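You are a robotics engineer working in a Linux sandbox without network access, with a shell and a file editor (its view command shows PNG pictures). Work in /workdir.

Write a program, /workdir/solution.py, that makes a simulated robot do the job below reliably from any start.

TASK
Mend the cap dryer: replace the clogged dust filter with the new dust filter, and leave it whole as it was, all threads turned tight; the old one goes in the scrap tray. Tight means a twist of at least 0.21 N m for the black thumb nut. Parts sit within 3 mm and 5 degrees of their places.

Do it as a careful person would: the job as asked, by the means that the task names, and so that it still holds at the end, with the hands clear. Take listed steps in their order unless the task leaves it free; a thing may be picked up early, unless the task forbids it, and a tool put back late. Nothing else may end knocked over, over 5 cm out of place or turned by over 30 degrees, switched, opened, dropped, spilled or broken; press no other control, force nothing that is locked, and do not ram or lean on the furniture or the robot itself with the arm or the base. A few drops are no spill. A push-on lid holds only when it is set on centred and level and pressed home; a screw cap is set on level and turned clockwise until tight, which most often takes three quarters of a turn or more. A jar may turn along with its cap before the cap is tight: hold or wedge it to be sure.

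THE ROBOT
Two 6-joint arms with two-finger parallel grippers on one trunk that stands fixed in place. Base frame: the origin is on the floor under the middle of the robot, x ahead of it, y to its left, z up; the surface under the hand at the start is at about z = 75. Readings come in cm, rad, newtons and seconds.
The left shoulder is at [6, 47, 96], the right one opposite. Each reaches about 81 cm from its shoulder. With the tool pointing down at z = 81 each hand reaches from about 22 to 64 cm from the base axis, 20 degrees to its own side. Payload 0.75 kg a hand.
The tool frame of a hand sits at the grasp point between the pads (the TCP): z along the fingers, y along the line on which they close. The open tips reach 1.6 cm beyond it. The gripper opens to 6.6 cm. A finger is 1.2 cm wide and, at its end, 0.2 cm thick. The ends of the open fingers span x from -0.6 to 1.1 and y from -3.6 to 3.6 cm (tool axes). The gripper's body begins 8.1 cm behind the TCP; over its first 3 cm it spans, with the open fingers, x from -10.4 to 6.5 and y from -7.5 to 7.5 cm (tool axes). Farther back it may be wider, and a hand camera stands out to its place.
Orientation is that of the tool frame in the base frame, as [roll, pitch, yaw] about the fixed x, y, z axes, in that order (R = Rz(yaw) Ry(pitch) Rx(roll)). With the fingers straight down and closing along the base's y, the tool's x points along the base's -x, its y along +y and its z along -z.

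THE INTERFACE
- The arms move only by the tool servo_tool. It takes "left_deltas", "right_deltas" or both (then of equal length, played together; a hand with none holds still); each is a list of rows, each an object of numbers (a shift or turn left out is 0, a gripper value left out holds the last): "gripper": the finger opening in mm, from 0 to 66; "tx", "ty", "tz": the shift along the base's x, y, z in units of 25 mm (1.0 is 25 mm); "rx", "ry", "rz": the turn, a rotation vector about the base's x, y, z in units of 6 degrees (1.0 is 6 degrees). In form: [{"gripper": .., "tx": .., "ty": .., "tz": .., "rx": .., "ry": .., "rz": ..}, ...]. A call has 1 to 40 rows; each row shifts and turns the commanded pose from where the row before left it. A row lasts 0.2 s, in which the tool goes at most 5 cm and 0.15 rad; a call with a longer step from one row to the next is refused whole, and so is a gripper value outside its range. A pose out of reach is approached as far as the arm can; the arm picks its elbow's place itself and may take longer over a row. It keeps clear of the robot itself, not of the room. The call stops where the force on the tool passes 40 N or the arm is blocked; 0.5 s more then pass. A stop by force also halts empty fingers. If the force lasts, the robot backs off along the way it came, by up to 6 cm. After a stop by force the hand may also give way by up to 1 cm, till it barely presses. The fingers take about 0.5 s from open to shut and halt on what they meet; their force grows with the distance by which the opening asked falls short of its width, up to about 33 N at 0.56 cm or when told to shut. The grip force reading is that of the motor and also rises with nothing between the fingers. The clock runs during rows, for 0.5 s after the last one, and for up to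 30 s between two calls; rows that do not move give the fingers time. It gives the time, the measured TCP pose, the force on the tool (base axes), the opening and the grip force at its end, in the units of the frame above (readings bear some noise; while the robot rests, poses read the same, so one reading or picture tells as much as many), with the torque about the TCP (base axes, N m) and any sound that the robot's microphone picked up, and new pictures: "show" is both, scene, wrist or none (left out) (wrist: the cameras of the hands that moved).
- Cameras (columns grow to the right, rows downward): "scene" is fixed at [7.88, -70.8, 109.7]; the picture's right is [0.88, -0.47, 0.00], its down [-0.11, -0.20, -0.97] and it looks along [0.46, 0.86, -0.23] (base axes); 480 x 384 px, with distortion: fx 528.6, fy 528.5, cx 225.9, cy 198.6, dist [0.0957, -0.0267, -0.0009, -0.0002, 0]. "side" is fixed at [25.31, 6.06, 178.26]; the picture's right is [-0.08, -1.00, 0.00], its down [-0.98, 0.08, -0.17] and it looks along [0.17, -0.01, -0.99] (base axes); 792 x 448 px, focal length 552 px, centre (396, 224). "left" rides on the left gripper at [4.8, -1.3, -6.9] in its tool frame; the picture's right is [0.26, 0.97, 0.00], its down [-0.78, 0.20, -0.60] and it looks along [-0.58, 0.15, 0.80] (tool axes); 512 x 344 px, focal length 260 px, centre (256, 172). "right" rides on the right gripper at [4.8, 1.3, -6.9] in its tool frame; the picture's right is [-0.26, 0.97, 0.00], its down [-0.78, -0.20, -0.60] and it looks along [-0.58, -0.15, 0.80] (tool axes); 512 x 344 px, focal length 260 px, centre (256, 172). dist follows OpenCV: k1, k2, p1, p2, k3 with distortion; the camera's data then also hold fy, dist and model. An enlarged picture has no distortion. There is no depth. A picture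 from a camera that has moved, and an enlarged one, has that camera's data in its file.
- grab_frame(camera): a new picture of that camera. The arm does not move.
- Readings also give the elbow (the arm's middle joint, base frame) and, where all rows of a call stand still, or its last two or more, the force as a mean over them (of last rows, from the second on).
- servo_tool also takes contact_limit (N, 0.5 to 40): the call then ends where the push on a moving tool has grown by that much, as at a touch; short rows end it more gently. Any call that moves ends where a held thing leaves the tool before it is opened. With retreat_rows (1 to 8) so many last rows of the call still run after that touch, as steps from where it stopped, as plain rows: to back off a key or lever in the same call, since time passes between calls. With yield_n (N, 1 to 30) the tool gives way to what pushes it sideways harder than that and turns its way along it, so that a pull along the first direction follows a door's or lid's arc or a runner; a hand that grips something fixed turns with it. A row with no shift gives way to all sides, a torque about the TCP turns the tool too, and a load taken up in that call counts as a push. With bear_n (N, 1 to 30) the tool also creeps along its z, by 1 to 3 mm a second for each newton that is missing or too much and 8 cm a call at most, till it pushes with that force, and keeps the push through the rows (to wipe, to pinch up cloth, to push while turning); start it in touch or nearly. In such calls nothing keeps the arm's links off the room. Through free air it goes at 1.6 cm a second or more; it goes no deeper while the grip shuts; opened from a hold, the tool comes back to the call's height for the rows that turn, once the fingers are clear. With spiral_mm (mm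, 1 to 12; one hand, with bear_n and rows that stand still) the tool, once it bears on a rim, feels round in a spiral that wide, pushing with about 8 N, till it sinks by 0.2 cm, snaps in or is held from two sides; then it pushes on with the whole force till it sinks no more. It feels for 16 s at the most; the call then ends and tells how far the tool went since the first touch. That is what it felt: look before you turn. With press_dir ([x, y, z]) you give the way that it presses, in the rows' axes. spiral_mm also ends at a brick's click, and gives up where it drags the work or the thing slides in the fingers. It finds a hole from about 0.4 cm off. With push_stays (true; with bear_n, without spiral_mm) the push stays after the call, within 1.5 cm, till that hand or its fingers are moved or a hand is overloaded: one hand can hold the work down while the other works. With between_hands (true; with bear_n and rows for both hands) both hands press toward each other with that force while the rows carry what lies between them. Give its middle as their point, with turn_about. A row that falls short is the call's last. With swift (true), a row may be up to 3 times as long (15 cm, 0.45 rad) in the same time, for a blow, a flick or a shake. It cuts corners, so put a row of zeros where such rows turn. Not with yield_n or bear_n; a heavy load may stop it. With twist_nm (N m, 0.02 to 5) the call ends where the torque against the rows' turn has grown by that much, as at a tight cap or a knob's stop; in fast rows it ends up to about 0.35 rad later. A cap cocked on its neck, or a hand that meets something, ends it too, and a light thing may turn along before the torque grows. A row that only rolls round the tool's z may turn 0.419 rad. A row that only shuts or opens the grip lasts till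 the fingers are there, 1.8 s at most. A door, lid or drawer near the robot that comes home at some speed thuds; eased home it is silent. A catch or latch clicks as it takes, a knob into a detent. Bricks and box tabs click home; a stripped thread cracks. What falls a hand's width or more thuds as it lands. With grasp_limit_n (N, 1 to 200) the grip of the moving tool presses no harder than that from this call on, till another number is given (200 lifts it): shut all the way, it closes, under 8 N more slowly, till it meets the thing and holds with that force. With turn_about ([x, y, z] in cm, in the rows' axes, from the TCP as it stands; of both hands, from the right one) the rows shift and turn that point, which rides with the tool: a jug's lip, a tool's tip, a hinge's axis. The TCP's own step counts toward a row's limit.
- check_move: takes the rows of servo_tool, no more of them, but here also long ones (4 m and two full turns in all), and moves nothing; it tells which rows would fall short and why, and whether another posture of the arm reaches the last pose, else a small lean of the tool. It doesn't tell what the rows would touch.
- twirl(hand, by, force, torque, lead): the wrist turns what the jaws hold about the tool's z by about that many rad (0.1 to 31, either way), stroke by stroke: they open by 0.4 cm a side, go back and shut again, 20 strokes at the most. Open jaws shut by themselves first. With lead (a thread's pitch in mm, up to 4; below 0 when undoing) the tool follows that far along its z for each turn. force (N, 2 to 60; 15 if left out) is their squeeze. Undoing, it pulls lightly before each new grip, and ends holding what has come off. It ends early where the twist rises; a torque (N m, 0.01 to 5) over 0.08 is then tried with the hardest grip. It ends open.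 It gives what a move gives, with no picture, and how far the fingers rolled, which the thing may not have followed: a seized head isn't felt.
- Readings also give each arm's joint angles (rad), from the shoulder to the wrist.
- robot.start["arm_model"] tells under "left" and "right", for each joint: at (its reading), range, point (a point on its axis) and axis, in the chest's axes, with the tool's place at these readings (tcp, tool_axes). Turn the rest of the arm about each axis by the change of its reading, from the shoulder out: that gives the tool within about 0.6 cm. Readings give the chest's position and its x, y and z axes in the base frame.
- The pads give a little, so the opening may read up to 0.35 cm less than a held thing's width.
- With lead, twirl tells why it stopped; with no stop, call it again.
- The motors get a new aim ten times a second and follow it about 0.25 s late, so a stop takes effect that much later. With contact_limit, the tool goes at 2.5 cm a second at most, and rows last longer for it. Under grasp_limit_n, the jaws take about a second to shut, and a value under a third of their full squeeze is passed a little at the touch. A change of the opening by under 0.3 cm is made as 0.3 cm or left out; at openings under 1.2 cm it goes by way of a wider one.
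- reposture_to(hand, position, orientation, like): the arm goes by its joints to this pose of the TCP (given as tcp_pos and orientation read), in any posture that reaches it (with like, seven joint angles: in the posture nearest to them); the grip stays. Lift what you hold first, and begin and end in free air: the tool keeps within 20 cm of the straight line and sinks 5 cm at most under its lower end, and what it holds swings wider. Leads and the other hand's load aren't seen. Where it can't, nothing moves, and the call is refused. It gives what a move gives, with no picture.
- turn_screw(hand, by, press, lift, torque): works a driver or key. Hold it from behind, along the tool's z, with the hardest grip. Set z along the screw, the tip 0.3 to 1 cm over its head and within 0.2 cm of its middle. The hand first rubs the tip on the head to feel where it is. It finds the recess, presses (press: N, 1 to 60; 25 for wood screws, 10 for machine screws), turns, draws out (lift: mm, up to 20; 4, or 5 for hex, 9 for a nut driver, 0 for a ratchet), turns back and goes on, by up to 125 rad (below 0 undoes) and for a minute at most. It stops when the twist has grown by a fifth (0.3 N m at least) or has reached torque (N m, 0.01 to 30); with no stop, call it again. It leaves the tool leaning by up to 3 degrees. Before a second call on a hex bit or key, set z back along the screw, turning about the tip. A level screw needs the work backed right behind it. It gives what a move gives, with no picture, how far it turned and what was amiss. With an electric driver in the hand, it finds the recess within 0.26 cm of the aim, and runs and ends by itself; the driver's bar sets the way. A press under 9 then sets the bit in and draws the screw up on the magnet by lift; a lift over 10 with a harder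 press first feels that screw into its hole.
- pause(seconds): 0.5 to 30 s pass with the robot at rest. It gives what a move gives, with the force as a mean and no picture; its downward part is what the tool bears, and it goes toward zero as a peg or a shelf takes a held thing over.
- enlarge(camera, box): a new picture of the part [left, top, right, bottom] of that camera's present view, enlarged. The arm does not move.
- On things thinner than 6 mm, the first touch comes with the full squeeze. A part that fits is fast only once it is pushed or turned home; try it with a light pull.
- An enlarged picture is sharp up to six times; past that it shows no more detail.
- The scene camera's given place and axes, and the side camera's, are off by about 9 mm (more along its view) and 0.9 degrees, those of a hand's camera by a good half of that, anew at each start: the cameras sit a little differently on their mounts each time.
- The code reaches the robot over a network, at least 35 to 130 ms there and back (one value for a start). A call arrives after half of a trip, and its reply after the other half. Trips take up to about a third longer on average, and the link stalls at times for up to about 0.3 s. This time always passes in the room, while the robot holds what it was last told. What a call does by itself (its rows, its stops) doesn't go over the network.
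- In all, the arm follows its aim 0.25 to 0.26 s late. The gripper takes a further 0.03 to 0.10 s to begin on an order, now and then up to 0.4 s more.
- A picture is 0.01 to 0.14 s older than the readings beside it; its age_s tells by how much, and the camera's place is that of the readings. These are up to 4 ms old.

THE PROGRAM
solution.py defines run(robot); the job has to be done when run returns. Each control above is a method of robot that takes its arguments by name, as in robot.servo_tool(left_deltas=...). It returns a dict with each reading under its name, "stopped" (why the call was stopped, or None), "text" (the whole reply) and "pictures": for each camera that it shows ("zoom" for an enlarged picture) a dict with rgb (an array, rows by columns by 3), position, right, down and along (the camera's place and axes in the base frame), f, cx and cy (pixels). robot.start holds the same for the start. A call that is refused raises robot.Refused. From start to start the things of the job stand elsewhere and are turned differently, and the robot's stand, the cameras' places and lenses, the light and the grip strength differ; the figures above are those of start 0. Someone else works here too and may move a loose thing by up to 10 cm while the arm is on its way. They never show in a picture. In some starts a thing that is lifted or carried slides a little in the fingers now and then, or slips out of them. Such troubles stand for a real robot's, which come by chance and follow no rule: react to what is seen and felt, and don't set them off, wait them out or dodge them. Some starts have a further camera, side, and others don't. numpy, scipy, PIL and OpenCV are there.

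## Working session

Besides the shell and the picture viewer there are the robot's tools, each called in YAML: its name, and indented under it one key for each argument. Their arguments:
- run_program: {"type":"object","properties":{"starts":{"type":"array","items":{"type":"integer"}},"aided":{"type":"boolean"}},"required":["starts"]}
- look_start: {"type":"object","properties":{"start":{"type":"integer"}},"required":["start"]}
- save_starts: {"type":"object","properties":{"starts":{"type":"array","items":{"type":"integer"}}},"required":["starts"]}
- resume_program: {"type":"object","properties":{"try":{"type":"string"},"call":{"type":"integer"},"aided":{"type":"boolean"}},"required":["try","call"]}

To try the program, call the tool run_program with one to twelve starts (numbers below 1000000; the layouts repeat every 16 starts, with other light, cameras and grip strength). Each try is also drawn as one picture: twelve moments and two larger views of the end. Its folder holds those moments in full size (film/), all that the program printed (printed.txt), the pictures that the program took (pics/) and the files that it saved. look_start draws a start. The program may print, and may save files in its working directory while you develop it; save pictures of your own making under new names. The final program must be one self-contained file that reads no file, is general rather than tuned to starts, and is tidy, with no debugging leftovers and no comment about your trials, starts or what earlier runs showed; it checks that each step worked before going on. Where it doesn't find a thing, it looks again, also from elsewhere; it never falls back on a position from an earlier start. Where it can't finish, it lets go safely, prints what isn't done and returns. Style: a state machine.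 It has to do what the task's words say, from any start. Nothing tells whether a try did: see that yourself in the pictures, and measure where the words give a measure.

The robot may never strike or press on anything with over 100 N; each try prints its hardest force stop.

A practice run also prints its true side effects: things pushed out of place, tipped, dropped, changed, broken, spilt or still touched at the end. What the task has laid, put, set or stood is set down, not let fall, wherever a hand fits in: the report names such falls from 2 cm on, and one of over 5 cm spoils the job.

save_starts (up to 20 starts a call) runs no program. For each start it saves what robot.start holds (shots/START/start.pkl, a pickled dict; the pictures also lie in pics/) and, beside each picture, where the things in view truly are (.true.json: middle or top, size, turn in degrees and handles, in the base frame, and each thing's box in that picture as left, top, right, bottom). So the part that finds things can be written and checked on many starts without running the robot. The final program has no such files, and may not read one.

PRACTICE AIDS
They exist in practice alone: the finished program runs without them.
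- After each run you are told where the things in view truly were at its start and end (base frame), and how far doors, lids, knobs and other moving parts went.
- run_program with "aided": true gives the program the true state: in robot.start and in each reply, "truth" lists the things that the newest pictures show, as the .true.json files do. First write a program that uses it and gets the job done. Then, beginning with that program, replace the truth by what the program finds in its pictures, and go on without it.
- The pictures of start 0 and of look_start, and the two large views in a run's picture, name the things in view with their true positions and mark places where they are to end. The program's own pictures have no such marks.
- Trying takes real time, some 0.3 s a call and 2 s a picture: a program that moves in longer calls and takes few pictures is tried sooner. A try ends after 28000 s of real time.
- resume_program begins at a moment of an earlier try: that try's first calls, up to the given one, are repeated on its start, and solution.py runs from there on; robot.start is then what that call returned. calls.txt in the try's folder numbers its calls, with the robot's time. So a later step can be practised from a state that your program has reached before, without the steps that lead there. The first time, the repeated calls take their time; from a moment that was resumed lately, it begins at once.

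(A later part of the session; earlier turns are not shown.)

```bash
cd /workdir; mkdir -p tools v; cat > tools/summ.py <<'E'
import json,glob,sys,pickle,os
for s in sorted(map(int,os.listdir('shots'))):
    seen={}
    for f in sorted(glob.glob(f'shots/{s}/pics/*.true.json')):
        for t in json.load(open(f))['things']:
            if 'centre' in t and 'yaw' in t: seen[t['name']]=t
    d=pickle.load(open(f'shots/{s}/start.pkl','rb'))
    print(s, ' | '.join(f"{n.split()[-1]} {seen[n]['centre'][:2]} {seen[n]['yaw']}" for n in ['dryer base','dust filter','scrap tray','cap dryer board','cap dryer leaflet'] if n in seen), d['left_tcp_pos'], d['right_tcp_pos'], d['chest position'], list(d['pictures']), d['pictures']['scene']['position'], d['pictures']['left']['f'])
E
python3 tools/summ.py
python3 -c "
import cv2,numpy as np
ims=[cv2.imread(f'shots/{s}/pics/000_scene.png') for s in range(16)]
print([i.shape for i in ims])
ims=[cv2.resize(i,(480,384)) for i in ims]
cv2.imwrite('v/scenes.png',np.vstack([np.hstack(ims[i*4:i*4+4]) for i in range(4)]))
ims=[cv2.imread(f'shots/{s}/pics/000_side.png') for s in range(16)]
print([i.shape for i in ims])
ims=[cv2.resize(i,(495,280)) for i in ims]
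cv2.imwrite('v/sides.png',np.vstack([np.hstack(ims[i*4:i*4+4]) for i in range(4)]))
"
```

```text
0 base [44.8, 5.8] -51.0 | filter [35.2, 32.6] 12.0 | tray [55.1, -19.8] -90.0 | board [45.0, 4.7] -90.0 [31.97, 14.97, 102.68] [32.81, -12.89, 105.73] [-0.0, 0.02, 96.0] ['scene', 'right', 'left', 'side'] [  7.88 -70.8  109.7 ] 260.2
1 base [45.5, 12.4] -84.0 | filter [31.6, 27.0] -139.0 | tray [50.3, -24.3] -90.0 | board [40.1, 0.1] -90.0 [36.0, 21.13, 104.68] [28.2, -6.22, 107.46] [-0.02, 0.0, 96.0] ['scene', 'right', 'left', 'side'] [   2.63 -104.79  129.11] 260.2
2 base [48.3, 7.7] -88.0 | filter [34.9, 30.7] 142.0 | tray [51.2, -14.7] -91.0 | board [41.5, 9.9] -91.0 [31.0, 16.89, 109.99] [33.29, -11.54, 102.42] [0.01, 0.01, 96.01] ['scene', 'right', 'left', 'side'] [-26.23  89.86 138.62] 260.2
3 base [36.7, -8.9] -98.0 | filter [36.0, 21.9] 78.0 | tray [53.5, -27.2] -89.0 | board [43.1, -2.8] -89.0 | leaflet [76.0, 1.5] -84.0 [34.86, 4.56, 99.32] [38.19, -35.6, 111.85] [0.0, -0.01, 96.01] ['scene', 'right', 'left', 'side'] [ -14.3  -104.7   127.75] 260.2
4 base [34.0, 10.4] -103.0 | filter [29.4, 32.5] 156.0 | tray [46.4, -11.9] -90.0 | board [36.6, 12.6] -90.0 | leaflet [70.8, 7.0] -91.0 [34.87, 22.92, 102.62] [28.53, -4.56, 106.78] [-0.01, 0.02, 95.97] ['scene', 'right', 'left', 'side'] [ 18.85  87.   114.36] 260.2
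5 base [39.2, 5.8] -134.0 | filter [36.9, 36.1] -165.0 | tray [49.7, -13.3] -90.0 | board [39.8, 11.2] -90.0 [30.53, 17.87, 109.13] [33.56, -10.69, 103.48] [0.01, 0.02, 96.02] ['scene', 'right', 'left', 'side'] [-25.55  43.01 118.35] 260.2
6 base [49.4, 9.4] -95.0 | filter [42.6, 28.6] 171.0 | tray [50.9, -20.0] -91.0 | board [41.4, 4.7] -91.0 | leaflet [76.5, 2.3] -93.0 [31.72, 15.54, 106.52] [34.49, -7.17, 99.37] [0.01, 0.0, 96.01] ['scene', 'right', 'left', 'side'] [  6.29  71.04 112.67] 260.2
7 base [36.8, 8.6] -94.0 | filter [35.6, 27.6] -3.0 | tray [53.6, -20.1] -90.0 | board [43.5, 4.4] -90.0 [39.41, 28.32, 103.36] [27.94, -7.29, 105.82] [0.03, -0.02, 96.0] ['scene', 'right', 'left', 'side'] [ 18.93   9.93 176.04] 260.2
8 base [31.6, 0.7] -90.0 | filter [32.5, 28.5] -135.0 | tray [46.9, -16.6] -91.0 | board [37.3, 8.1] -91.0 [26.46, 11.73, 108.23] [32.19, -14.36, 99.5] [0.01, -0.0, 96.01] ['scene', 'right', 'left', 'side'] [-24.24 -44.63 123.65] 260.2
9 base [39.5, 6.2] -127.0 | filter [32.3, 31.1] -166.0 | tray [53.6, -19.2] -88.0 | board [42.8, 5.0] -88.0 [36.78, 19.8, 102.7] [33.88, -9.74, 99.44] [-0.0, 0.0, 95.99] ['scene', 'right', 'left', 'side'] [ 19.41  79.28 127.7 ] 260.2
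10 base [43.3, 1.7] -44.0 | filter [37.1, 26.8] -113.0 | tray [54.2, -18.9] -91.0 | board [44.5, 5.7] -91.0 [33.15, 12.18, 105.23] [33.19, -11.87, 99.47] [0.01, -0.0, 95.99] ['scene', 'right', 'left', 'side'] [ 35.52  83.8  119.64] 260.2
11 base [52.2, 16.4] -113.0 | filter [37.3, 21.3] -90.0 | tray [54.7, -15.7] -159.0 | board [47.2, 1.3] -90.0 [34.36, 29.5, 103.74] [28.35, -5.02, 106.18] [0.01, 0.0, 95.99] ['scene', 'right', 'left', 'side'] [ 25.62  76.16 114.66] 260.2
12 base [36.1, 13.5] -128.0 | filter [33.2, 35.3] -88.0 | tray [46.5, -12.5] -90.0 | board [36.5, 12.0] -90.0 [34.64, 30.41, 107.64] [28.4, -4.7, 104.11] [-0.01, -0.0, 96.0] ['scene', 'right', 'left', 'side'] [ 11.91 121.77 118.51] 260.2
13 base [42.2, 27.9] -61.0 | filter [27.1, 30.6] -89.0 | tray [45.0, -6.3] -20.0 | board [37.4, 10.7] -89.0 [31.43, 48.35, 101.81] [28.73, 2.46, 99.27] [0.02, -0.0, 96.01] ['scene', 'right', 'left', 'side'] [-20.74 -42.46 108.4 ] 260.2
14 base [29.0, 3.3] -86.0 | filter [33.0, 20.8] -94.0 | tray [40.6, -16.9] 161.0 | board [36.0, 0.2] -90.0 [26.66, 11.17, 106.58] [27.75, -8.03, 107.54] [0.0, -0.01, 96.0] ['scene', 'right', 'left', 'side'] [-18.41 -54.34 122.38] 260.2
15 base [31.3, 5.1] -101.0 | filter [34.8, 32.2] 87.0 | tray [47.8, -17.4] -91.0 | board [38.2, 7.3] -91.0 | leaflet [70.8, 16.3] -85.0 [31.43, 16.17, 104.9] [32.68, -13.18, 99.51] [-0.0, -0.0, 96.0] ['scene', 'right', 'left', 'side'] [  0.45  79.   120.06] 260.2
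[(384, 480, 3), (384, 480, 3), (384, 480, 3), (384, 480, 3), (384, 480, 3), (384, 480, 3), (384, 480, 3), (384, 480, 3), (384, 480, 3), (384, 480, 3), (384, 480, 3), (384, 480, 3), (384, 480, 3), (384, 480, 3), (384, 480, 3), (384, 480, 3)]
[(448, 792, 3), (448, 792, 3), (448, 792, 3), (448, 792, 3), (448, 792, 3), (448, 792, 3), (448, 792, 3), (448, 792, 3), (448, 792, 3), (448, 792, 3), (448, 792, 3), (448, 792, 3), (448, 792, 3), (448, 792, 3), (448, 792, 3), (448, 792, 3)]
```

View /workdir/v/scenes.png

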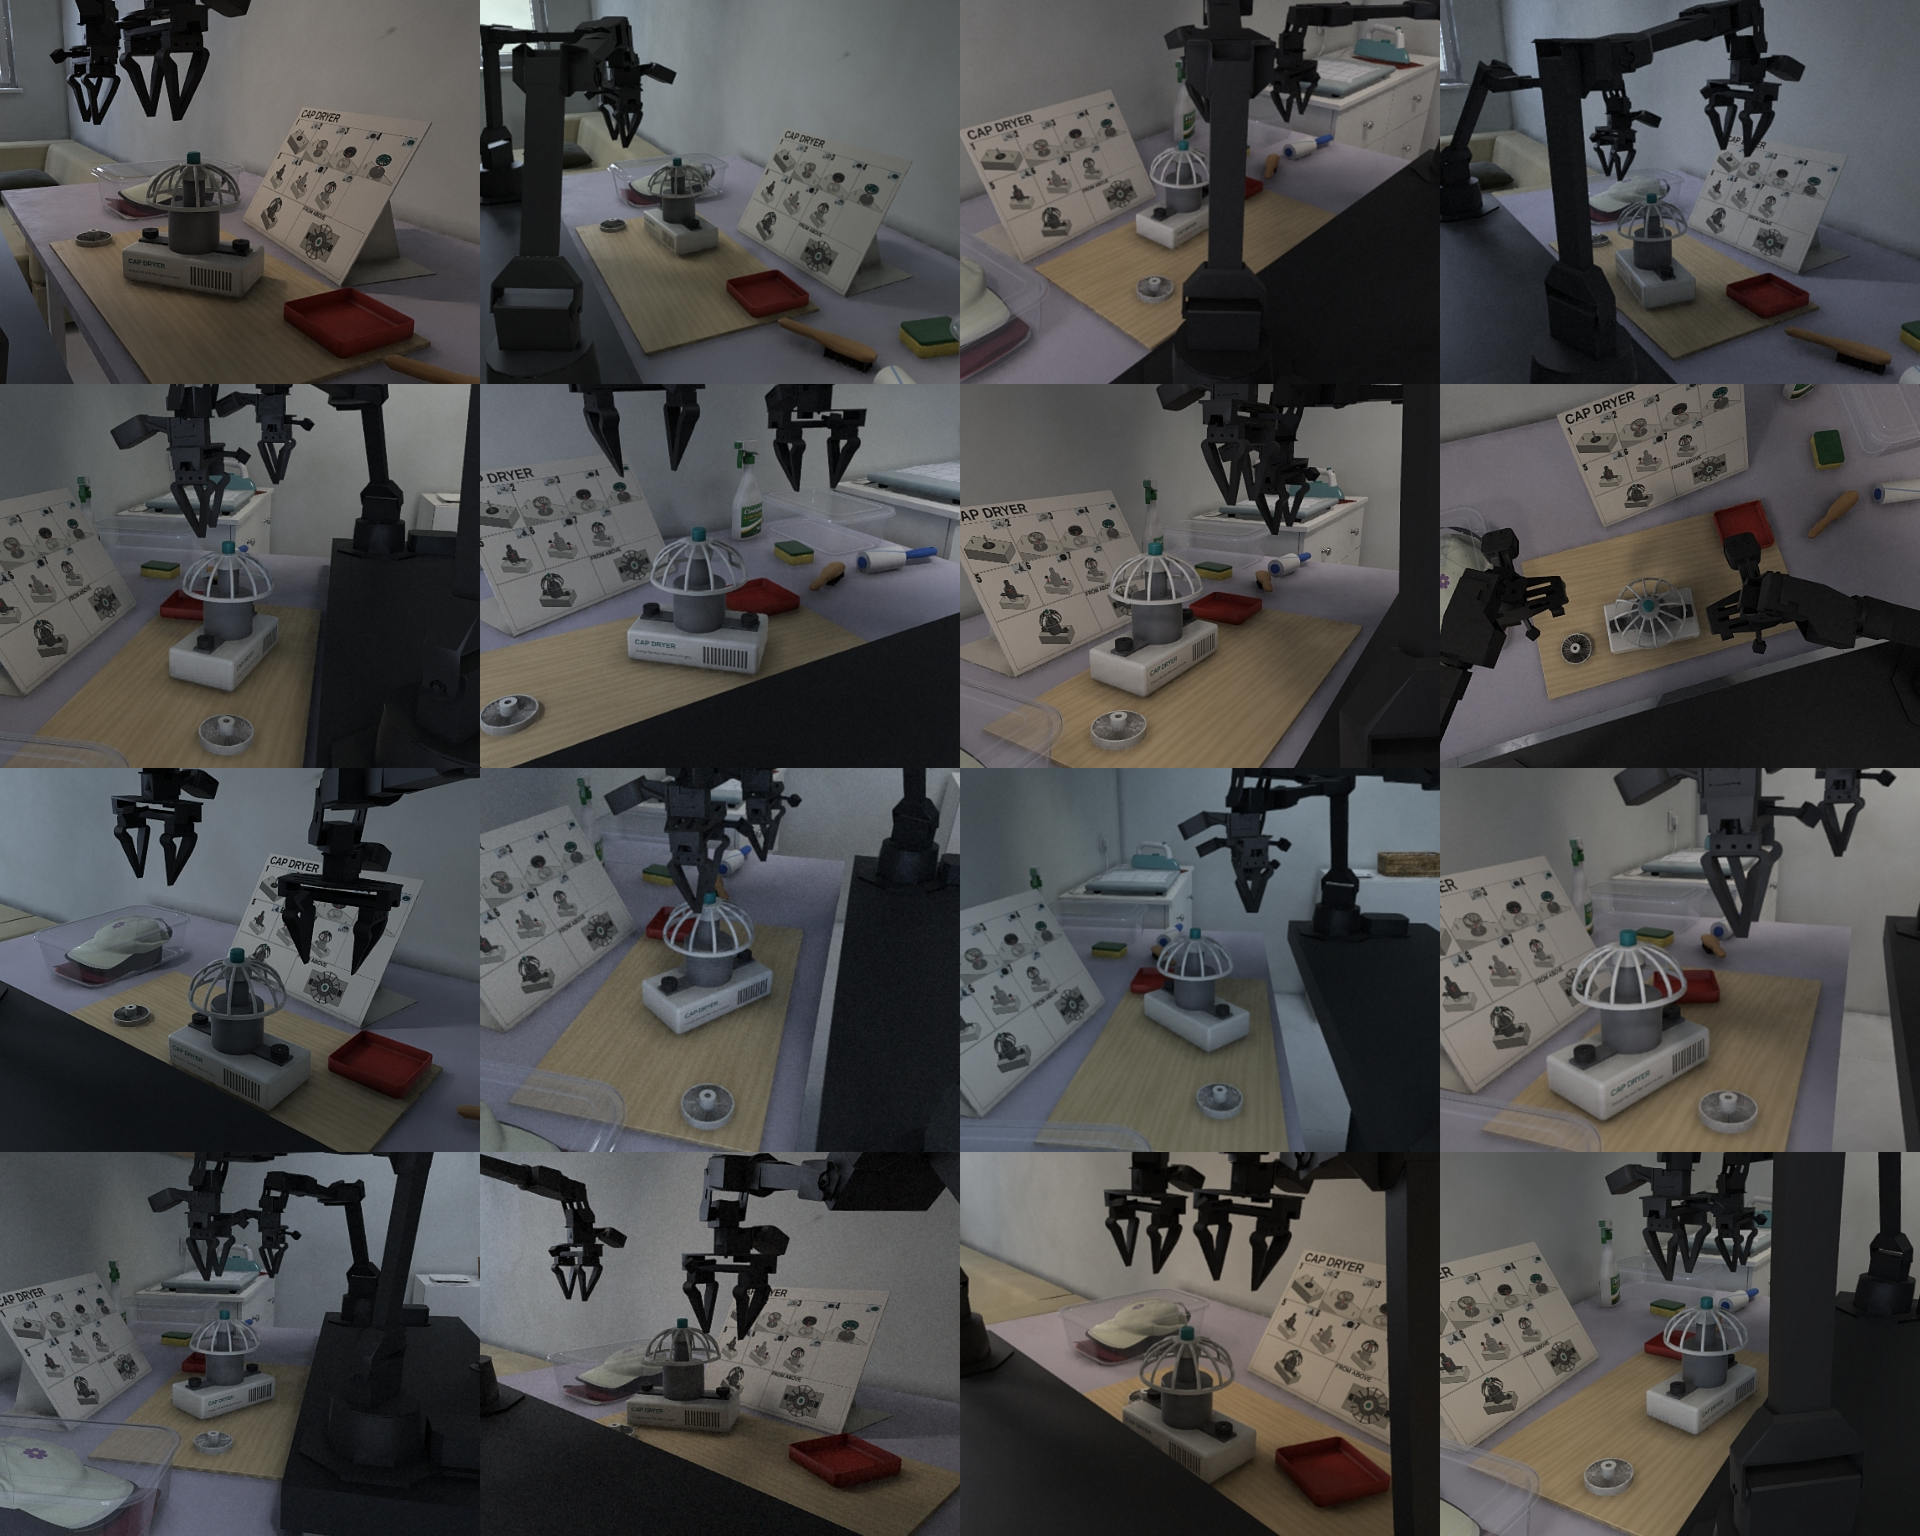

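View /workdir/v/sides.png

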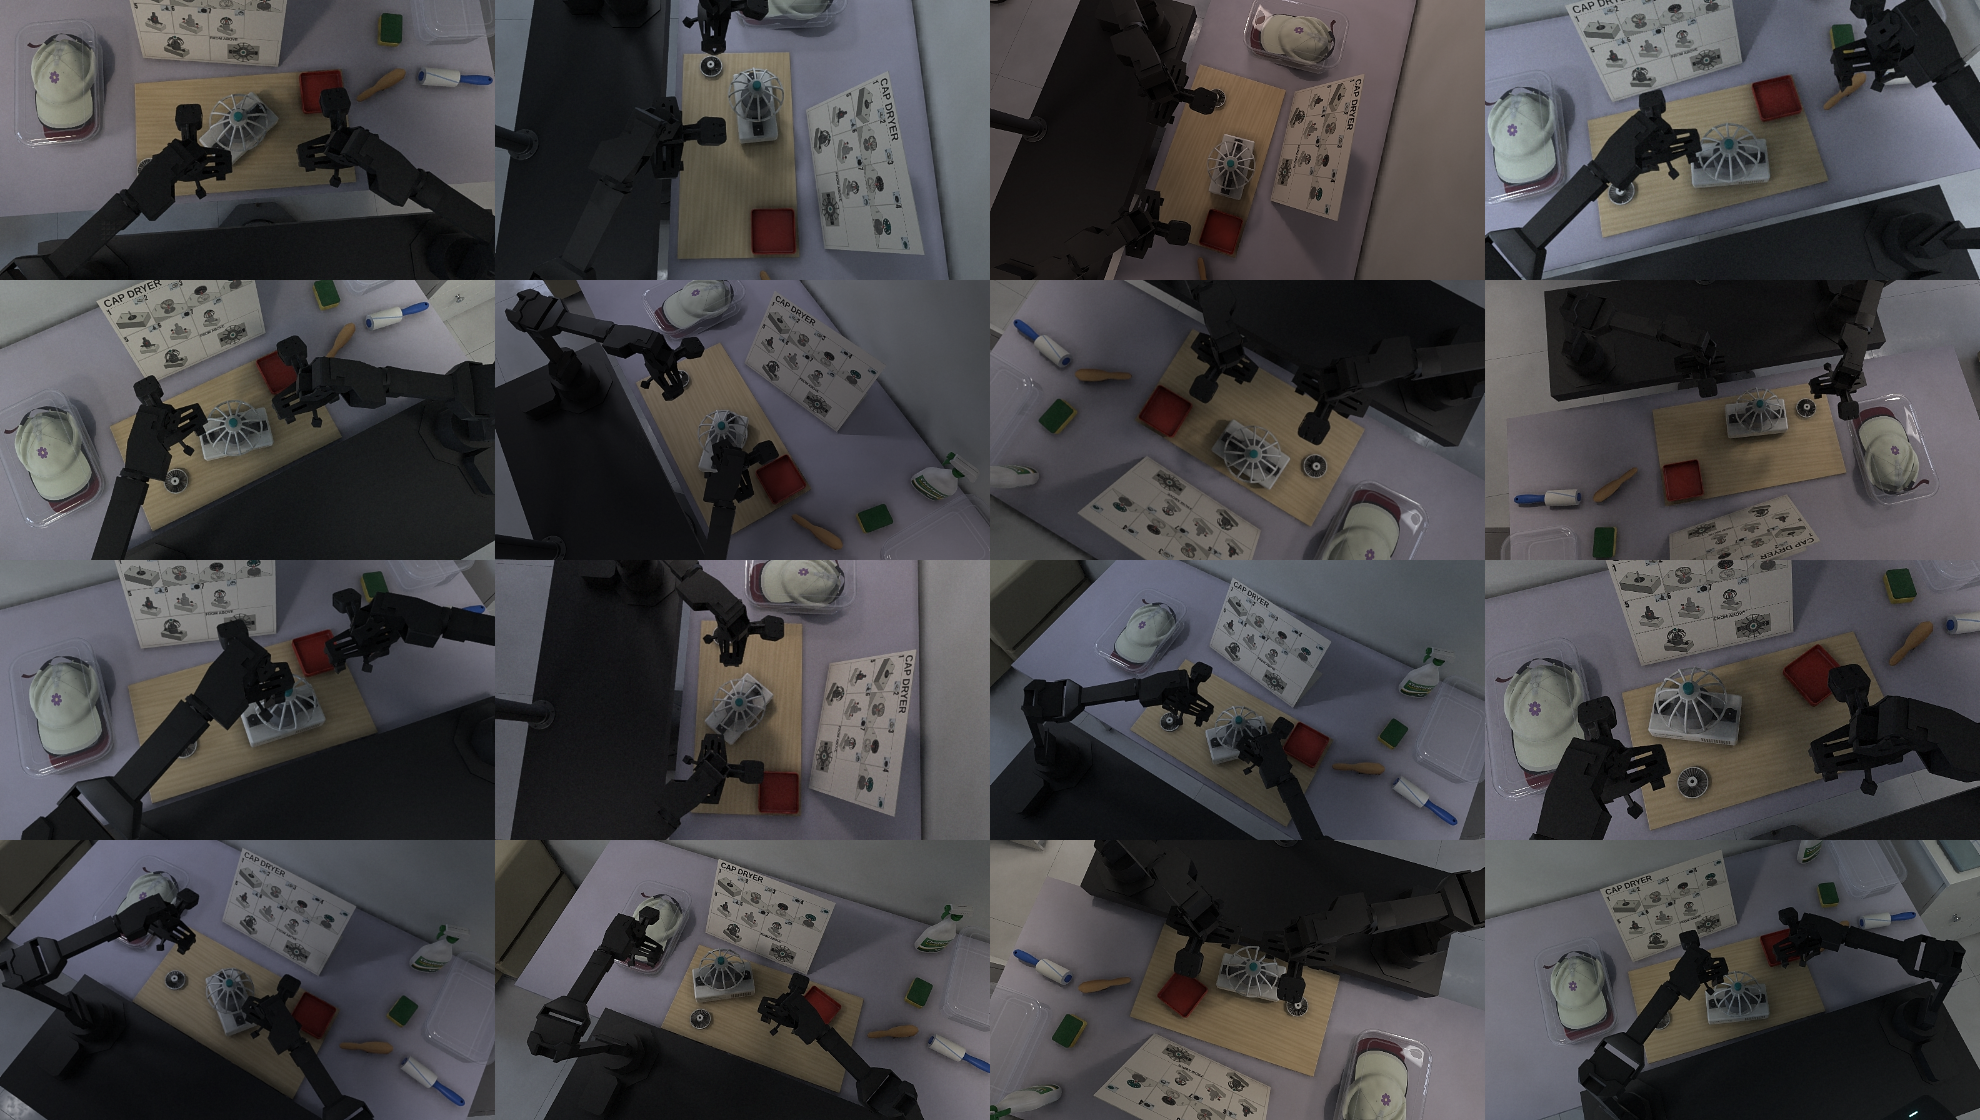

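```bash
cd /workdir; cat > solution.py <<'E'
import numpy as np, cv2
def run(robot):
    print([m for m in dir(robot) if not m.startswith('_')])
    print(robot.start.keys())
    if 'truth' in robot.start: print(robot.start['truth'])
    for i,(cam,box) in enumerate([('scene',[0,80,160,200]),('scene',[80,100,240,220]),('scene',[0,160,200,300]),('scene',[140,140,280,330]),('scene',[160,150,240,230]),('scene',[120,310,200,380])]):
        r=robot.enlarge(camera=cam,box=box)
        p=r['pictures']['zoom']
        print(r['text'], p['rgb'].shape, {k:v for k,v in p.items() if k!='rgb'})
E
```

```text
(no output)
```

run_program:
  starts: [6]
  aided: true

```text
start 6: the program ran to its end; ended at 1 s after 6 calls; force stops 0; side effects: none; picture: runs/002_start6/film.png
truly, at the start (base frame, cm): dryer base middle [49.4, 9.4, 81.5], turned -95.0 degrees; dust filter middle [42.6, 28.6, 77.0], turned 171.0 degrees; air hood middle [49.4, 9.4, 88.0], turned -95.0 degrees; dome cage middle [49.4, 9.4, 93.1], turned -95.0 degrees; black thumb nut middle [50.0, 17.5, 82.5], turned -95.0 degrees; black thumb nut middle [48.7, 1.2, 82.5], turned -95.0 degrees; dryer scrap top [50.9, -20.0, 76.2], turned -91.0 degrees; cap dryer board middle [41.4, 4.7, 75.4], turned -91.0 degrees; scrap tray middle [50.9, -20.0, 77.0], turned -91.0 degrees; cap dryer leaflet middle [76.5, 2.3, 88.3], turned -93.0 degrees
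truly, at the end (base frame, cm): dryer base middle [49.4, 9.4, 81.5], turned -95.0 degrees; dust filter middle [42.6, 28.6, 77.0], turned 171.0 degrees; air hood middle [49.4, 9.4, 88.0], turned -95.0 degrees; dome cage middle [49.4, 9.4, 93.1], turned -95.0 degrees; black thumb nut middle [50.0, 17.5, 82.5], turned -95.0 degrees; black thumb nut middle [48.7, 1.2, 82.5], turned -95.0 degrees; dryer scrap top [50.9, -20.0, 76.2], turned -91.0 degrees; cap dryer board middle [41.4, 4.7, 75.4], turned -91.0 degrees; scrap tray middle [50.9, -20.0, 77.0], turned -91.0 degrees; cap dryer leaflet middle [76.5, 2.3, 88.3], turned -93.0 degrees
 17.5, 82.5], 'size': [2.8, 2.8, 1.4], 'yaw': -95.0, 'tilt': 0, 'foot_top_z': [81.8, 83.2]}, {'name': 'black thumb nut', 'centre': [48.7, 1.2, 82.5], 'size': [2.8, 2.8, 1.4], 'yaw': -95.0, 'tilt': 0, 'foot_top_z': [81.8, 83.2]}, {'name': 'dryer scrap', 'top': [50.9, -20.0, 76.2], 'size': [11.9, 11.9], 'yaw': -91.0}, {'name': 'cap dryer board', 'centre': [41.4, 4.7, 75.4], 'size': [64.0, 35.0, 0.8], 'yaw': -91.0, 'tilt': 0, 'foot_top_z': [75.0, 75.8]}, {'name': 'scrap tray', 'centre': [50.9, -20.0, 77.0], 'size': [12.5, 12.5, 2.5], 'yaw': -91.0, 'tilt': 0, 'foot_top_z': [75.8, 78.3]}, {'name': 'cap dryer leaflet', 'centre': [76.5, 2.3, 88.3], 'size': [42.0, 19.3, 26.5], 'yaw': -93.0, 'tilt': 0, 'foot_top_z': [75.0, 101.5]}]
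3.07 times; it has an f, cx and cy of its own (384, 480, 3) {'position': array([  6.29,  71.04, 112.67]), 'right': array([-0.8638, -0.5039,  0.    ]), 'down': array([-0.1472,  0.2524, -0.9564]), 'along': array([ 0.4819, -0.8261, -0.2922]), 'f': 1496.3, 'cx': 680.6, 'cy': 370.3, 'age_s': 0.1}
3.02 times; it has an f, cx and cy of its own (384, 480, 3) {'position': array([  6.29,  71.04, 112.67]), 'right': array([-0.8638, -0.5039,  0.    ]), 'down': array([-0.1472,  0.2524, -0.9564]), 'along': array([ 0.4819, -0.8261, -0.2922]), 'f': 1473.5, 'cx': 437.3, 'cy': 308.0, 'age_s': 0.11}
2.45 times; it has an f, cx and cy of its own (384, 480, 3) {'position': array([  6.29,  71.04, 112.67]), 'right': array([-0.8638, -0.5039,  0.    ]), 'down': array([-0.1472,  0.2524, -0.9564]), 'along': array([ 0.4819, -0.8261, -0.2922]), 'f': 1193.8, 'cx': 543.0, 'cy': 115.4, 'age_s': 0.097}
2.03 times; it has an f, cx and cy of its own (384, 480, 3) {'position': array([  6.29,  71.04, 112.67]), 'right': array([-0.8638, -0.5039,  0.    ]), 'down': array([-0.1472,  0.2524, -0.9564]), 'along': array([ 0.4819, -0.8261, -0.2922]), 'f': 989.2, 'cx': 272.0, 'cy': 118.7, 'age_s': 0.087}
4.80 times; it has an f, cx and cy of its own (384, 480, 3) {'position': array([  6.29,  71.04, 112.67]), 'right': array([-0.8638, -0.5039,  0.    ]), 'down': array([-0.1472,  0.2524, -0.9564]), 'along': array([ 0.4819, -0.8261, -0.2922]), 'f': 2340.4, 'cx': 364.1, 'cy': 232.9, 'age_s': 0.087}
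5.58 times; it has an f, cx and cy of its own (384, 480, 3) {'position': array([  6.29,  71.04, 112.67]), 'right': array([-0.8638, -0.5039,  0.    ]), 'down': array([-0.1472,  0.2524, -0.9564]), 'along': array([ 0.4819, -0.8261, -0.2922]), 'f': 2717.3, 'cx': 603.9, 'cy': -616.1, 'age_s': 0.087}
```

```bash
cd /workdir; ls runs/002_start6 runs/002_start6/*/; cat runs/002_start6/calls.txt; head -c 1500 runs/002_start6/printed.txt; cat > tools/mont.py <<'E'
import sys,cv2,numpy as np,glob
def mont(files,out,cols=3,scale=1.0,gain=1.0,label=True):
    ims=[]
    for f in files:
        i=cv2.imread(f) if isinstance(f,str) else f
        i=np.clip(255*(i/255.)**(1/gain),0,255).astype(np.uint8)
        if scale!=1: i=cv2.resize(i,None,fx=scale,fy=scale,interpolation=cv2.INTER_CUBIC if scale>1 else cv2.INTER_AREA)
        if label and isinstance(f,str): cv2.putText(i,f.split('/')[-1][:-4],(3,12),0,0.45,(0,255,255),1)
        ims.append(i)
    h=max(i.shape[0] for i in ims);w=max(i.shape[1] for i in ims)
    rows=(len(ims)+cols-1)//cols
    o=np.zeros((rows*h,cols*w,3),np.uint8)
    for k,i in enumerate(ims): o[k//cols*h:k//cols*h+i.shape[0],k%cols*w:k%cols*w+i.shape[1]]=i
    cv2.imwrite(out,o)
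if __name__=='__main__':
    mont(sys.argv[5:],sys.argv[1],int(sys.argv[2]),float(sys.argv[3]),float(sys.argv[4]))
E
python3 tools/mont.py v/a.png 3 1.2 1.3 runs/002_start6/pics/*zoom*.png
```

```text
runs/002_start6:
calls.txt
film
film.png
pics
printed.txt
solution.py

runs/002_start6/film/:
00_0s.png
01_0s.png
02_0s.png
03_0s.png
04_0s.png
05_0s.png
06_1s.png
07_1s.png
08_1s.png
09_1s.png
10_1s.png
11_1s.png

runs/002_start6/pics/:
000_left.json
000_left.png
000_right.json
000_right.png
000_scene.json
000_scene.png
000_side.json
000_side.png
001_zoom.json
001_zoom.png
002_zoom.json
002_zoom.png
003_zoom.json
003_zoom.png
004_zoom.json
004_zoom.png
005_zoom.json
005_zoom.png
006_zoom.json
006_zoom.png
1 0.1 s enlarge
2 0.2 s enlarge
3 0.3 s enlarge
4 0.4 s enlarge
5 0.5 s enlarge
6 0.6 s enlarge
['Refused', 'start']
dict_keys(['stopped', 'text', 't', 'left_tcp_pos', 'left_orientation', 'left_contact_force', 'left_moment', 'left_gripper_width', 'left_finger_force', 'left_joint angles', 'left_elbow', 'right_tcp_pos', 'right_orientation', 'right_contact_force', 'right_moment', 'right_gripper_width', 'right_finger_force', 'right_joint angles', 'right_elbow', 'chest position', 'chest axes', 'truth', 'pictures', 'arm_model'])
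[{'name': 'dryer base', 'centre': [49.4, 9.4, 81.5], 'size': [21.0, 11.5, 11.5], 'yaw': -95.0, 'tilt': 0, 'foot_top_z': [75.8, 87.3]}, {'name': 'dust filter', 'centre': [42.6, 28.6, 77.0], 'size': [7.2, 7.2, 2.5], 'yaw': 171.0, 'tilt': 0, 'foot_top_z': [75.8, 78.3]}, {'name': 'air hood', 'centre': [49.4, 9.4, 88.0], 'size': [19.4, 8.4, 13.5], 'yaw': -95.0, 'tilt': 0, 'foot_top_z': [81.3, 94.8]}, {'name': 'dome cage', 'centre': [49.4, 9.4, 93.1], 'size': [15.4, 15.4, 7.8], 'yaw': -95.0, 'tilt': 0, 'foot_top_z': [89.2, 97.0]}, {'name': 'black thumb nut', 'centre': [50.0, 17.5, 82.5], 'size': [2.8, 2.8, 1.4], 'yaw': -95.0, 'tilt': 0, 'foot_top_z': [81.8, 83.2]}, {'name': 'black thumb nut', 'centre': [48.7, 1.2, 82.5], 'size': [2.8, 2.8, 1.4], 'yaw': -95.0, 'tilt': 0, 'foot_top_z': [81.8, 83.2]}, {'name': 'dryer scrap', 'top': [50.9, -20.0, 76.2], 'size': [11.9, 11.9], 'yaw': -91.0}, {'name': 'cap dryer board', 'centre': [41.4, 4.7, 75.4], 'size': [64.0, 35.0, 0.8], 'yaw': -91.0, 'tilt': 0, 'foot_top_z': [75.0, 75.8]}, {'name': 'scrap tray', 'centre': [50
```

View /workdir/v/a.png

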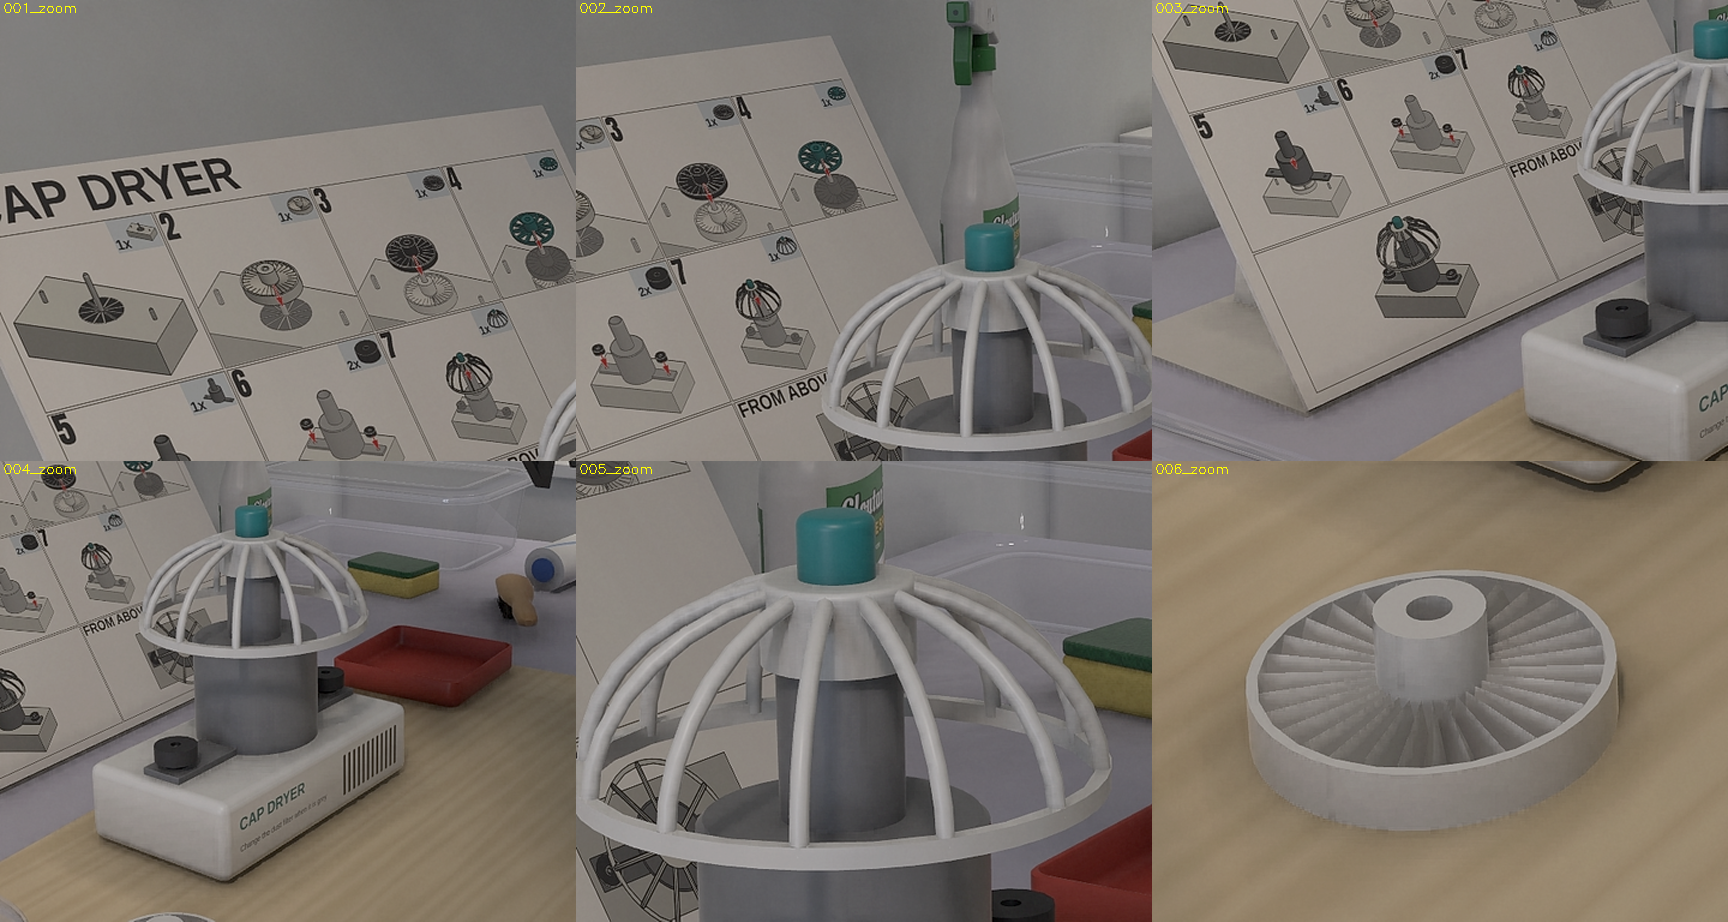

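```bash
cd /workdir; mkdir -p dev; cat > dev/lib0.py <<'E'
import numpy as np, cv2, pickle, math
from scipy.spatial.transform import Rotation as Rot
np.set_printoptions(precision=2, suppress=True, linewidth=160)
def rpy(o): return Rot.from_euler('xyz', o).as_matrix()
def rv(v): return Rot.from_rotvec(v).as_matrix()
def logR(R): return Rot.from_matrix(R).as_rotvec()
def down(yaw, tilt=0.0):
    """tool pointing down, camera side (tool +x) facing heading yaw+pi ... tool x along heading yaw"""
    c,s=math.cos(yaw),math.sin(yaw)
    R=np.array([[c,s,0],[s,-c,0],[0,0,-1.]])
    return R@rv([0,tilt,0])
class Dev:
    def __init__(s, robot):
        s.robot=robot; s.last=dict(robot.start); s.log=[('start',{},robot.start)]
    def call(s,name,**kw):
        r=getattr(s.robot,name)(**kw)
        s.log.append((name,kw,r))
        for k,v in r.items():
            if k!='pictures': s.last[k]=v
        return r
    def pose(s,h): return np.array(s.last[h+'_tcp_pos'],float), rpy(s.last[h+'_orientation'])
    def rows(s,dp,dr,n=None,speed=3.0,wspeed=0.12,g=None):
        dp=np.asarray(dp,float);dr=np.asarray(dr,float)
        if n is None: n=max(1,int(math.ceil(max(np.linalg.norm(dp)/speed,np.linalg.norm(dr)/wspeed))))
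        row=dict(zip(['tx','ty','tz','rx','ry','rz'],map(float,np.r_[dp/2.5/n,np.degrees(dr)/6/n])))
        if g is not None: row['gripper']=float(g)
        return [dict(row) for _ in range(n)]
    def servo(s,h,rows,**kw):
        return s.call('servo_tool',**{h+'_deltas':rows},**kw)
    def rel(s,h,dp=(0,0,0),dr=(0,0,0),n=None,g=None,speed=3.0,**kw):
        return s.servo(h,s.rows(dp,dr,n,speed=speed,g=g),**kw)
    def go(s,h,p,R=None,it=1,g=None,speed=3.0,**kw):
        for i in range(it):
            p0,R0=s.pose(h)
            dr=logR(R@R0.T) if R is not None else np.zeros(3)
            r=s.rel(h,np.asarray(p)-p0,dr,g=g,speed=speed,**kw)
            p1,R1=s.pose(h)
            print('go',h,np.asarray(p),'err',p1-p,np.degrees(logR(R1@R.T)) if R is not None else '','F',r[h+'_contact_force'],r['stopped'])
        return r
    def save(s): pickle.dump(s.log,open('log.pkl','wb'))
E
cat > solution.py <<'E'
import sys; sys.path.insert(0,'/workdir/dev')
from lib0 import *
def run(robot):
    d=Dev(robot); h='left'
    p,R=d.pose(h); print(p)
    r=d.rel(h,(0,0,0)); print(r['text']); print(r.keys())
    for dp in [(0,0,0),(0,0,2),(0,0,0),(0,0,0),(0.1,0,0),(0.1,0,0),(0.1,0,0),(0.1,0,0),(0.1,0,0),(-.1,0,0),(-.1,0,0),(-.1,0,0),(-.1,0,0),(-.1,0,0),(0,0,-.2),(0,0,-.2),(0,0,-.2),(0,0,-.2),(0,0,-.2),(0,0,.2),(0,0,.2),(0,0,.2),(0,0,.2),(0,0,.2),(0,.2,0),(0,.2,0),(0,.2,0),(0,-.2,0),(0,-.2,0),(0,-.2,0),(0,-.2,0),(5,0,0),(-5,0,0),(0,5,0),(0,-5,0),(0,0,-5),(0,0,5)]:
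        r=d.rel(h,dp); p1,R1=d.pose(h)
        print(dp,p1-p,np.degrees(logR(R1@R.T)),r[h+'_contact_force'],r[h+'_moment'],r['t'])
    r=d.call('check_move',left_deltas=d.rows((30,-30,0),(0,0,0),n=3)); print(r)
    d.go(h,(48,15,100),down(np.pi,0)@rv([0,-0.5,0]),it=2)
    r=d.call('grab_frame',camera='left'); print(r['text'])
    for box in [[0,100,256,272],[128,100,384,272],[256,100,512,272]]:
        d.call('enlarge',camera='left',box=box)
    d.save()
E
```

```text
(no output)
```

run_program:
  starts: [7]
  aided: true

```text
start 7: the program ran to its end; ended at 33 s after 45 calls; force stops 0; side effects: none; picture: runs/003_start7/film.png
truly, at the start (base frame, cm): dryer base middle [36.8, 8.6, 81.5], turned -94.0 degrees; dust filter middle [35.6, 27.6, 77.0], turned -3.0 degrees; air hood middle [36.8, 8.6, 88.0], turned -94.0 degrees; dome cage middle [36.8, 8.6, 93.1], turned -94.0 degrees; black thumb nut middle [37.4, 16.8, 82.5], turned -94.0 degrees; black thumb nut middle [36.2, 0.4, 82.5], turned -94.0 degrees; dryer scrap top [53.6, -20.1, 76.2], turned -90.0 degrees; box lid middle [56.3, 50.8, 85.0], turned -88.0 degrees; baseball cap middle [59.4, 50.4, 82.4], its own corners [[46.5, 58.4, 78.8], [46.5, 44.1, 77.7], [67.3, 43.0, 81.0], [67.0, 56.6, 83.2]], 71% lying open; cap dryer board middle [43.5, 4.4, 75.4], turned -90.0 degrees; baseball cap middle [57.2, 51.4, 79.9], its own corners [[42.3, 58.0, 76.5], [43.3, 43.0, 76.3], [64.3, 43.8, 76.5], [70.0, 60.7, 81.2]], 68% lying open; storage box middle [56.3, 50.8, 80.0], turned -88.0 degrees; scrap tray middle [53.6, -20.1, 77.0], turned -90.0 degrees
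truly, at the end (base frame, cm): dryer base middle [36.8, 8.6, 81.5], turned -94.0 degrees; dust filter middle [35.6, 27.6, 77.0], turned -3.0 degrees; air hood middle [36.8, 8.6, 88.0], turned -94.0 degrees; dome cage middle [36.8, 8.6, 93.1], turned -94.0 degrees; black thumb nut middle [37.4, 16.8, 82.5], turned -94.0 degrees; black thumb nut middle [36.2, 0.4, 82.5], turned -94.0 degrees; dryer scrap top [53.6, -20.1, 76.2], turned -90.0 degrees; cap dryer board middle [43.5, 4.4, 75.4], turned -90.0 degrees; cap dryer leaflet middle [76.9, -5.3, 88.3], turned -82.0 degrees; box lid middle [56.3, 50.8, 85.0], turned -88.0 degrees; scrap tray middle [53.6, -20.1, 77.0], turned -90.0 degrees; baseball cap middle [59.4, 50.4, 82.4], its own corners [[46.5, 58.4, 78.8], [46.5, 44.1, 77.7], [67.3, 43.0, 81.0], [67.0, 56.6, 83.2]], 71% lying open; baseball cap middle [57.2, 51.4, 79.9], its own corners [[42.3, 58.0, 76.5], [43.3, 43.0, 76.3], [64.3, 43.8, 76.5], [70.0, 60.7, 81.2]], 68% lying open; storage box middle [56.3, 50.8, 80.0], turned -88.0 degrees
 hand would fall short: row 2, 3 (row 2: the arm is stretched; short by 13.6 cm and 0.0 rad; no clear posture reaches the last pose from here)', 'left hand would fall short': 'row 2, 3 (row 2: the arm is stretched; short by 13.6 cm and 0.0 rad; no clear posture reaches the last pose from here)', 'truth': [{'name': 'dryer base', 'centre': [36.8, 8.6, 81.5], 'size': [21.0, 11.5, 11.5], 'yaw': -94.0, 'tilt': 0, 'foot_top_z': [75.8, 87.3]}, {'name': 'dust filter', 'centre': [35.6, 27.6, 77.0], 'size': [7.2, 7.2, 2.5], 'yaw': -3.0, 'tilt': 0, 'foot_top_z': [75.8, 78.3]}, {'name': 'air hood', 'centre': [36.8, 8.6, 88.0], 'size': [19.4, 8.4, 13.5], 'yaw': -94.0, 'tilt': 0, 'foot_top_z': [81.3, 94.8]}, {'name': 'dome cage',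 'centre': [36.8, 8.6, 93.1], 'size': [15.4, 15.4, 7.8], 'yaw': -94.0, 'tilt': 0, 'foot_top_z': [89.2, 97.0]}, {'name': 'black thumb nut', 'centre': [37.4, 16.8, 82.5], 'size': [2.8, 2.8, 1.4], 'yaw': -94.0, 'tilt': 0, 'foot_top_z': [81.8, 83.2]}, {'name': 'black thumb nut', 'centre': [36.2, 0.4, 82.5], 'size': [2.8, 2.8, 1.4], 'yaw': -94.0, 'tilt': 0, 'foot_top_z': [81.8, 83.2]}, {'name': 'dryer scrap', 'top': [53.6, -20.1, 76.2], 'size': [11.9, 11.9], 'yaw': -90.0}, {'name': 'box lid', 'centre': [56.3, 50.8, 85.0], 'size': [23.3, 36.7, 1.5], 'yaw': -88.0, 'tilt': 0, 'foot_top_z': [84.2, 85.8]}, {'name': 'cap dryer board', 'centre': [43.5, 4.4, 75.4], 'size': [64.0, 35.0, 0.8], 'yaw': -90.0, 'tilt': 0, 'foot_top_z': [75.0, 75.8]}, {'name': 'baseball cap', 'centre': [59.4, 50.4, 82.4], 'corners': [[70.7, 53.1, 83.0], [45.6, 57.8, 78.8], [44.8, 45.6, 78.0], [67.3, 43.0, 81.0]], 'top_z': 85.4, 'own_corners': [[46.5, 58.4, 78.8], [46.5, 44.1, 77.7], [67.3, 43.0, 81.0], [67.0, 56.6, 83.2]], 'lies_open': 0.71}, {'name': 'baseball cap', 'centre': [57.2, 51.4, 79.9], 'corners': [[65.5, 44.8, 77.6], [70.0, 60.7, 81.2], [41.5, 57.2, 76.9], [42.4, 43.7, 76.7]], 'top_z': 85.0, 'own_corners': [[42.3, 58.0, 76.5], [43.3, 43.0, 76.3], [64.3, 43.8, 76.5], [70.0, 60.7, 81.2]], 'lies_open': 0.68}, {'name': 'storage box', 'centre': [56.3, 50.8, 80.0], 'size': [22.4, 35.8, 10.0], 'yaw': -88.0, 'tilt': 0, 'foot_top_z': [75.0, 85.0]}, {'name': 'scrap tray', 'centre': [53.6, -20.1, 77.0], 'size': [12.5, 12.5, 2.5], 'yaw': -90.0, 'tilt': 0, 'foot_top_z': [75.8, 78.3]}], 'pictures': {}}
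go left [ 48  15 100] err [-0.08  0.42  0.2 ] [ 0.18 -0.06 -0.39] F [-7.2, 7.2, -1.8] None
go left [ 48  15 100] err [0.08 0.02 0.13] [-0.23 -0.29  0.19] F [-6.7, 8.1, -1.4] None
taken
```

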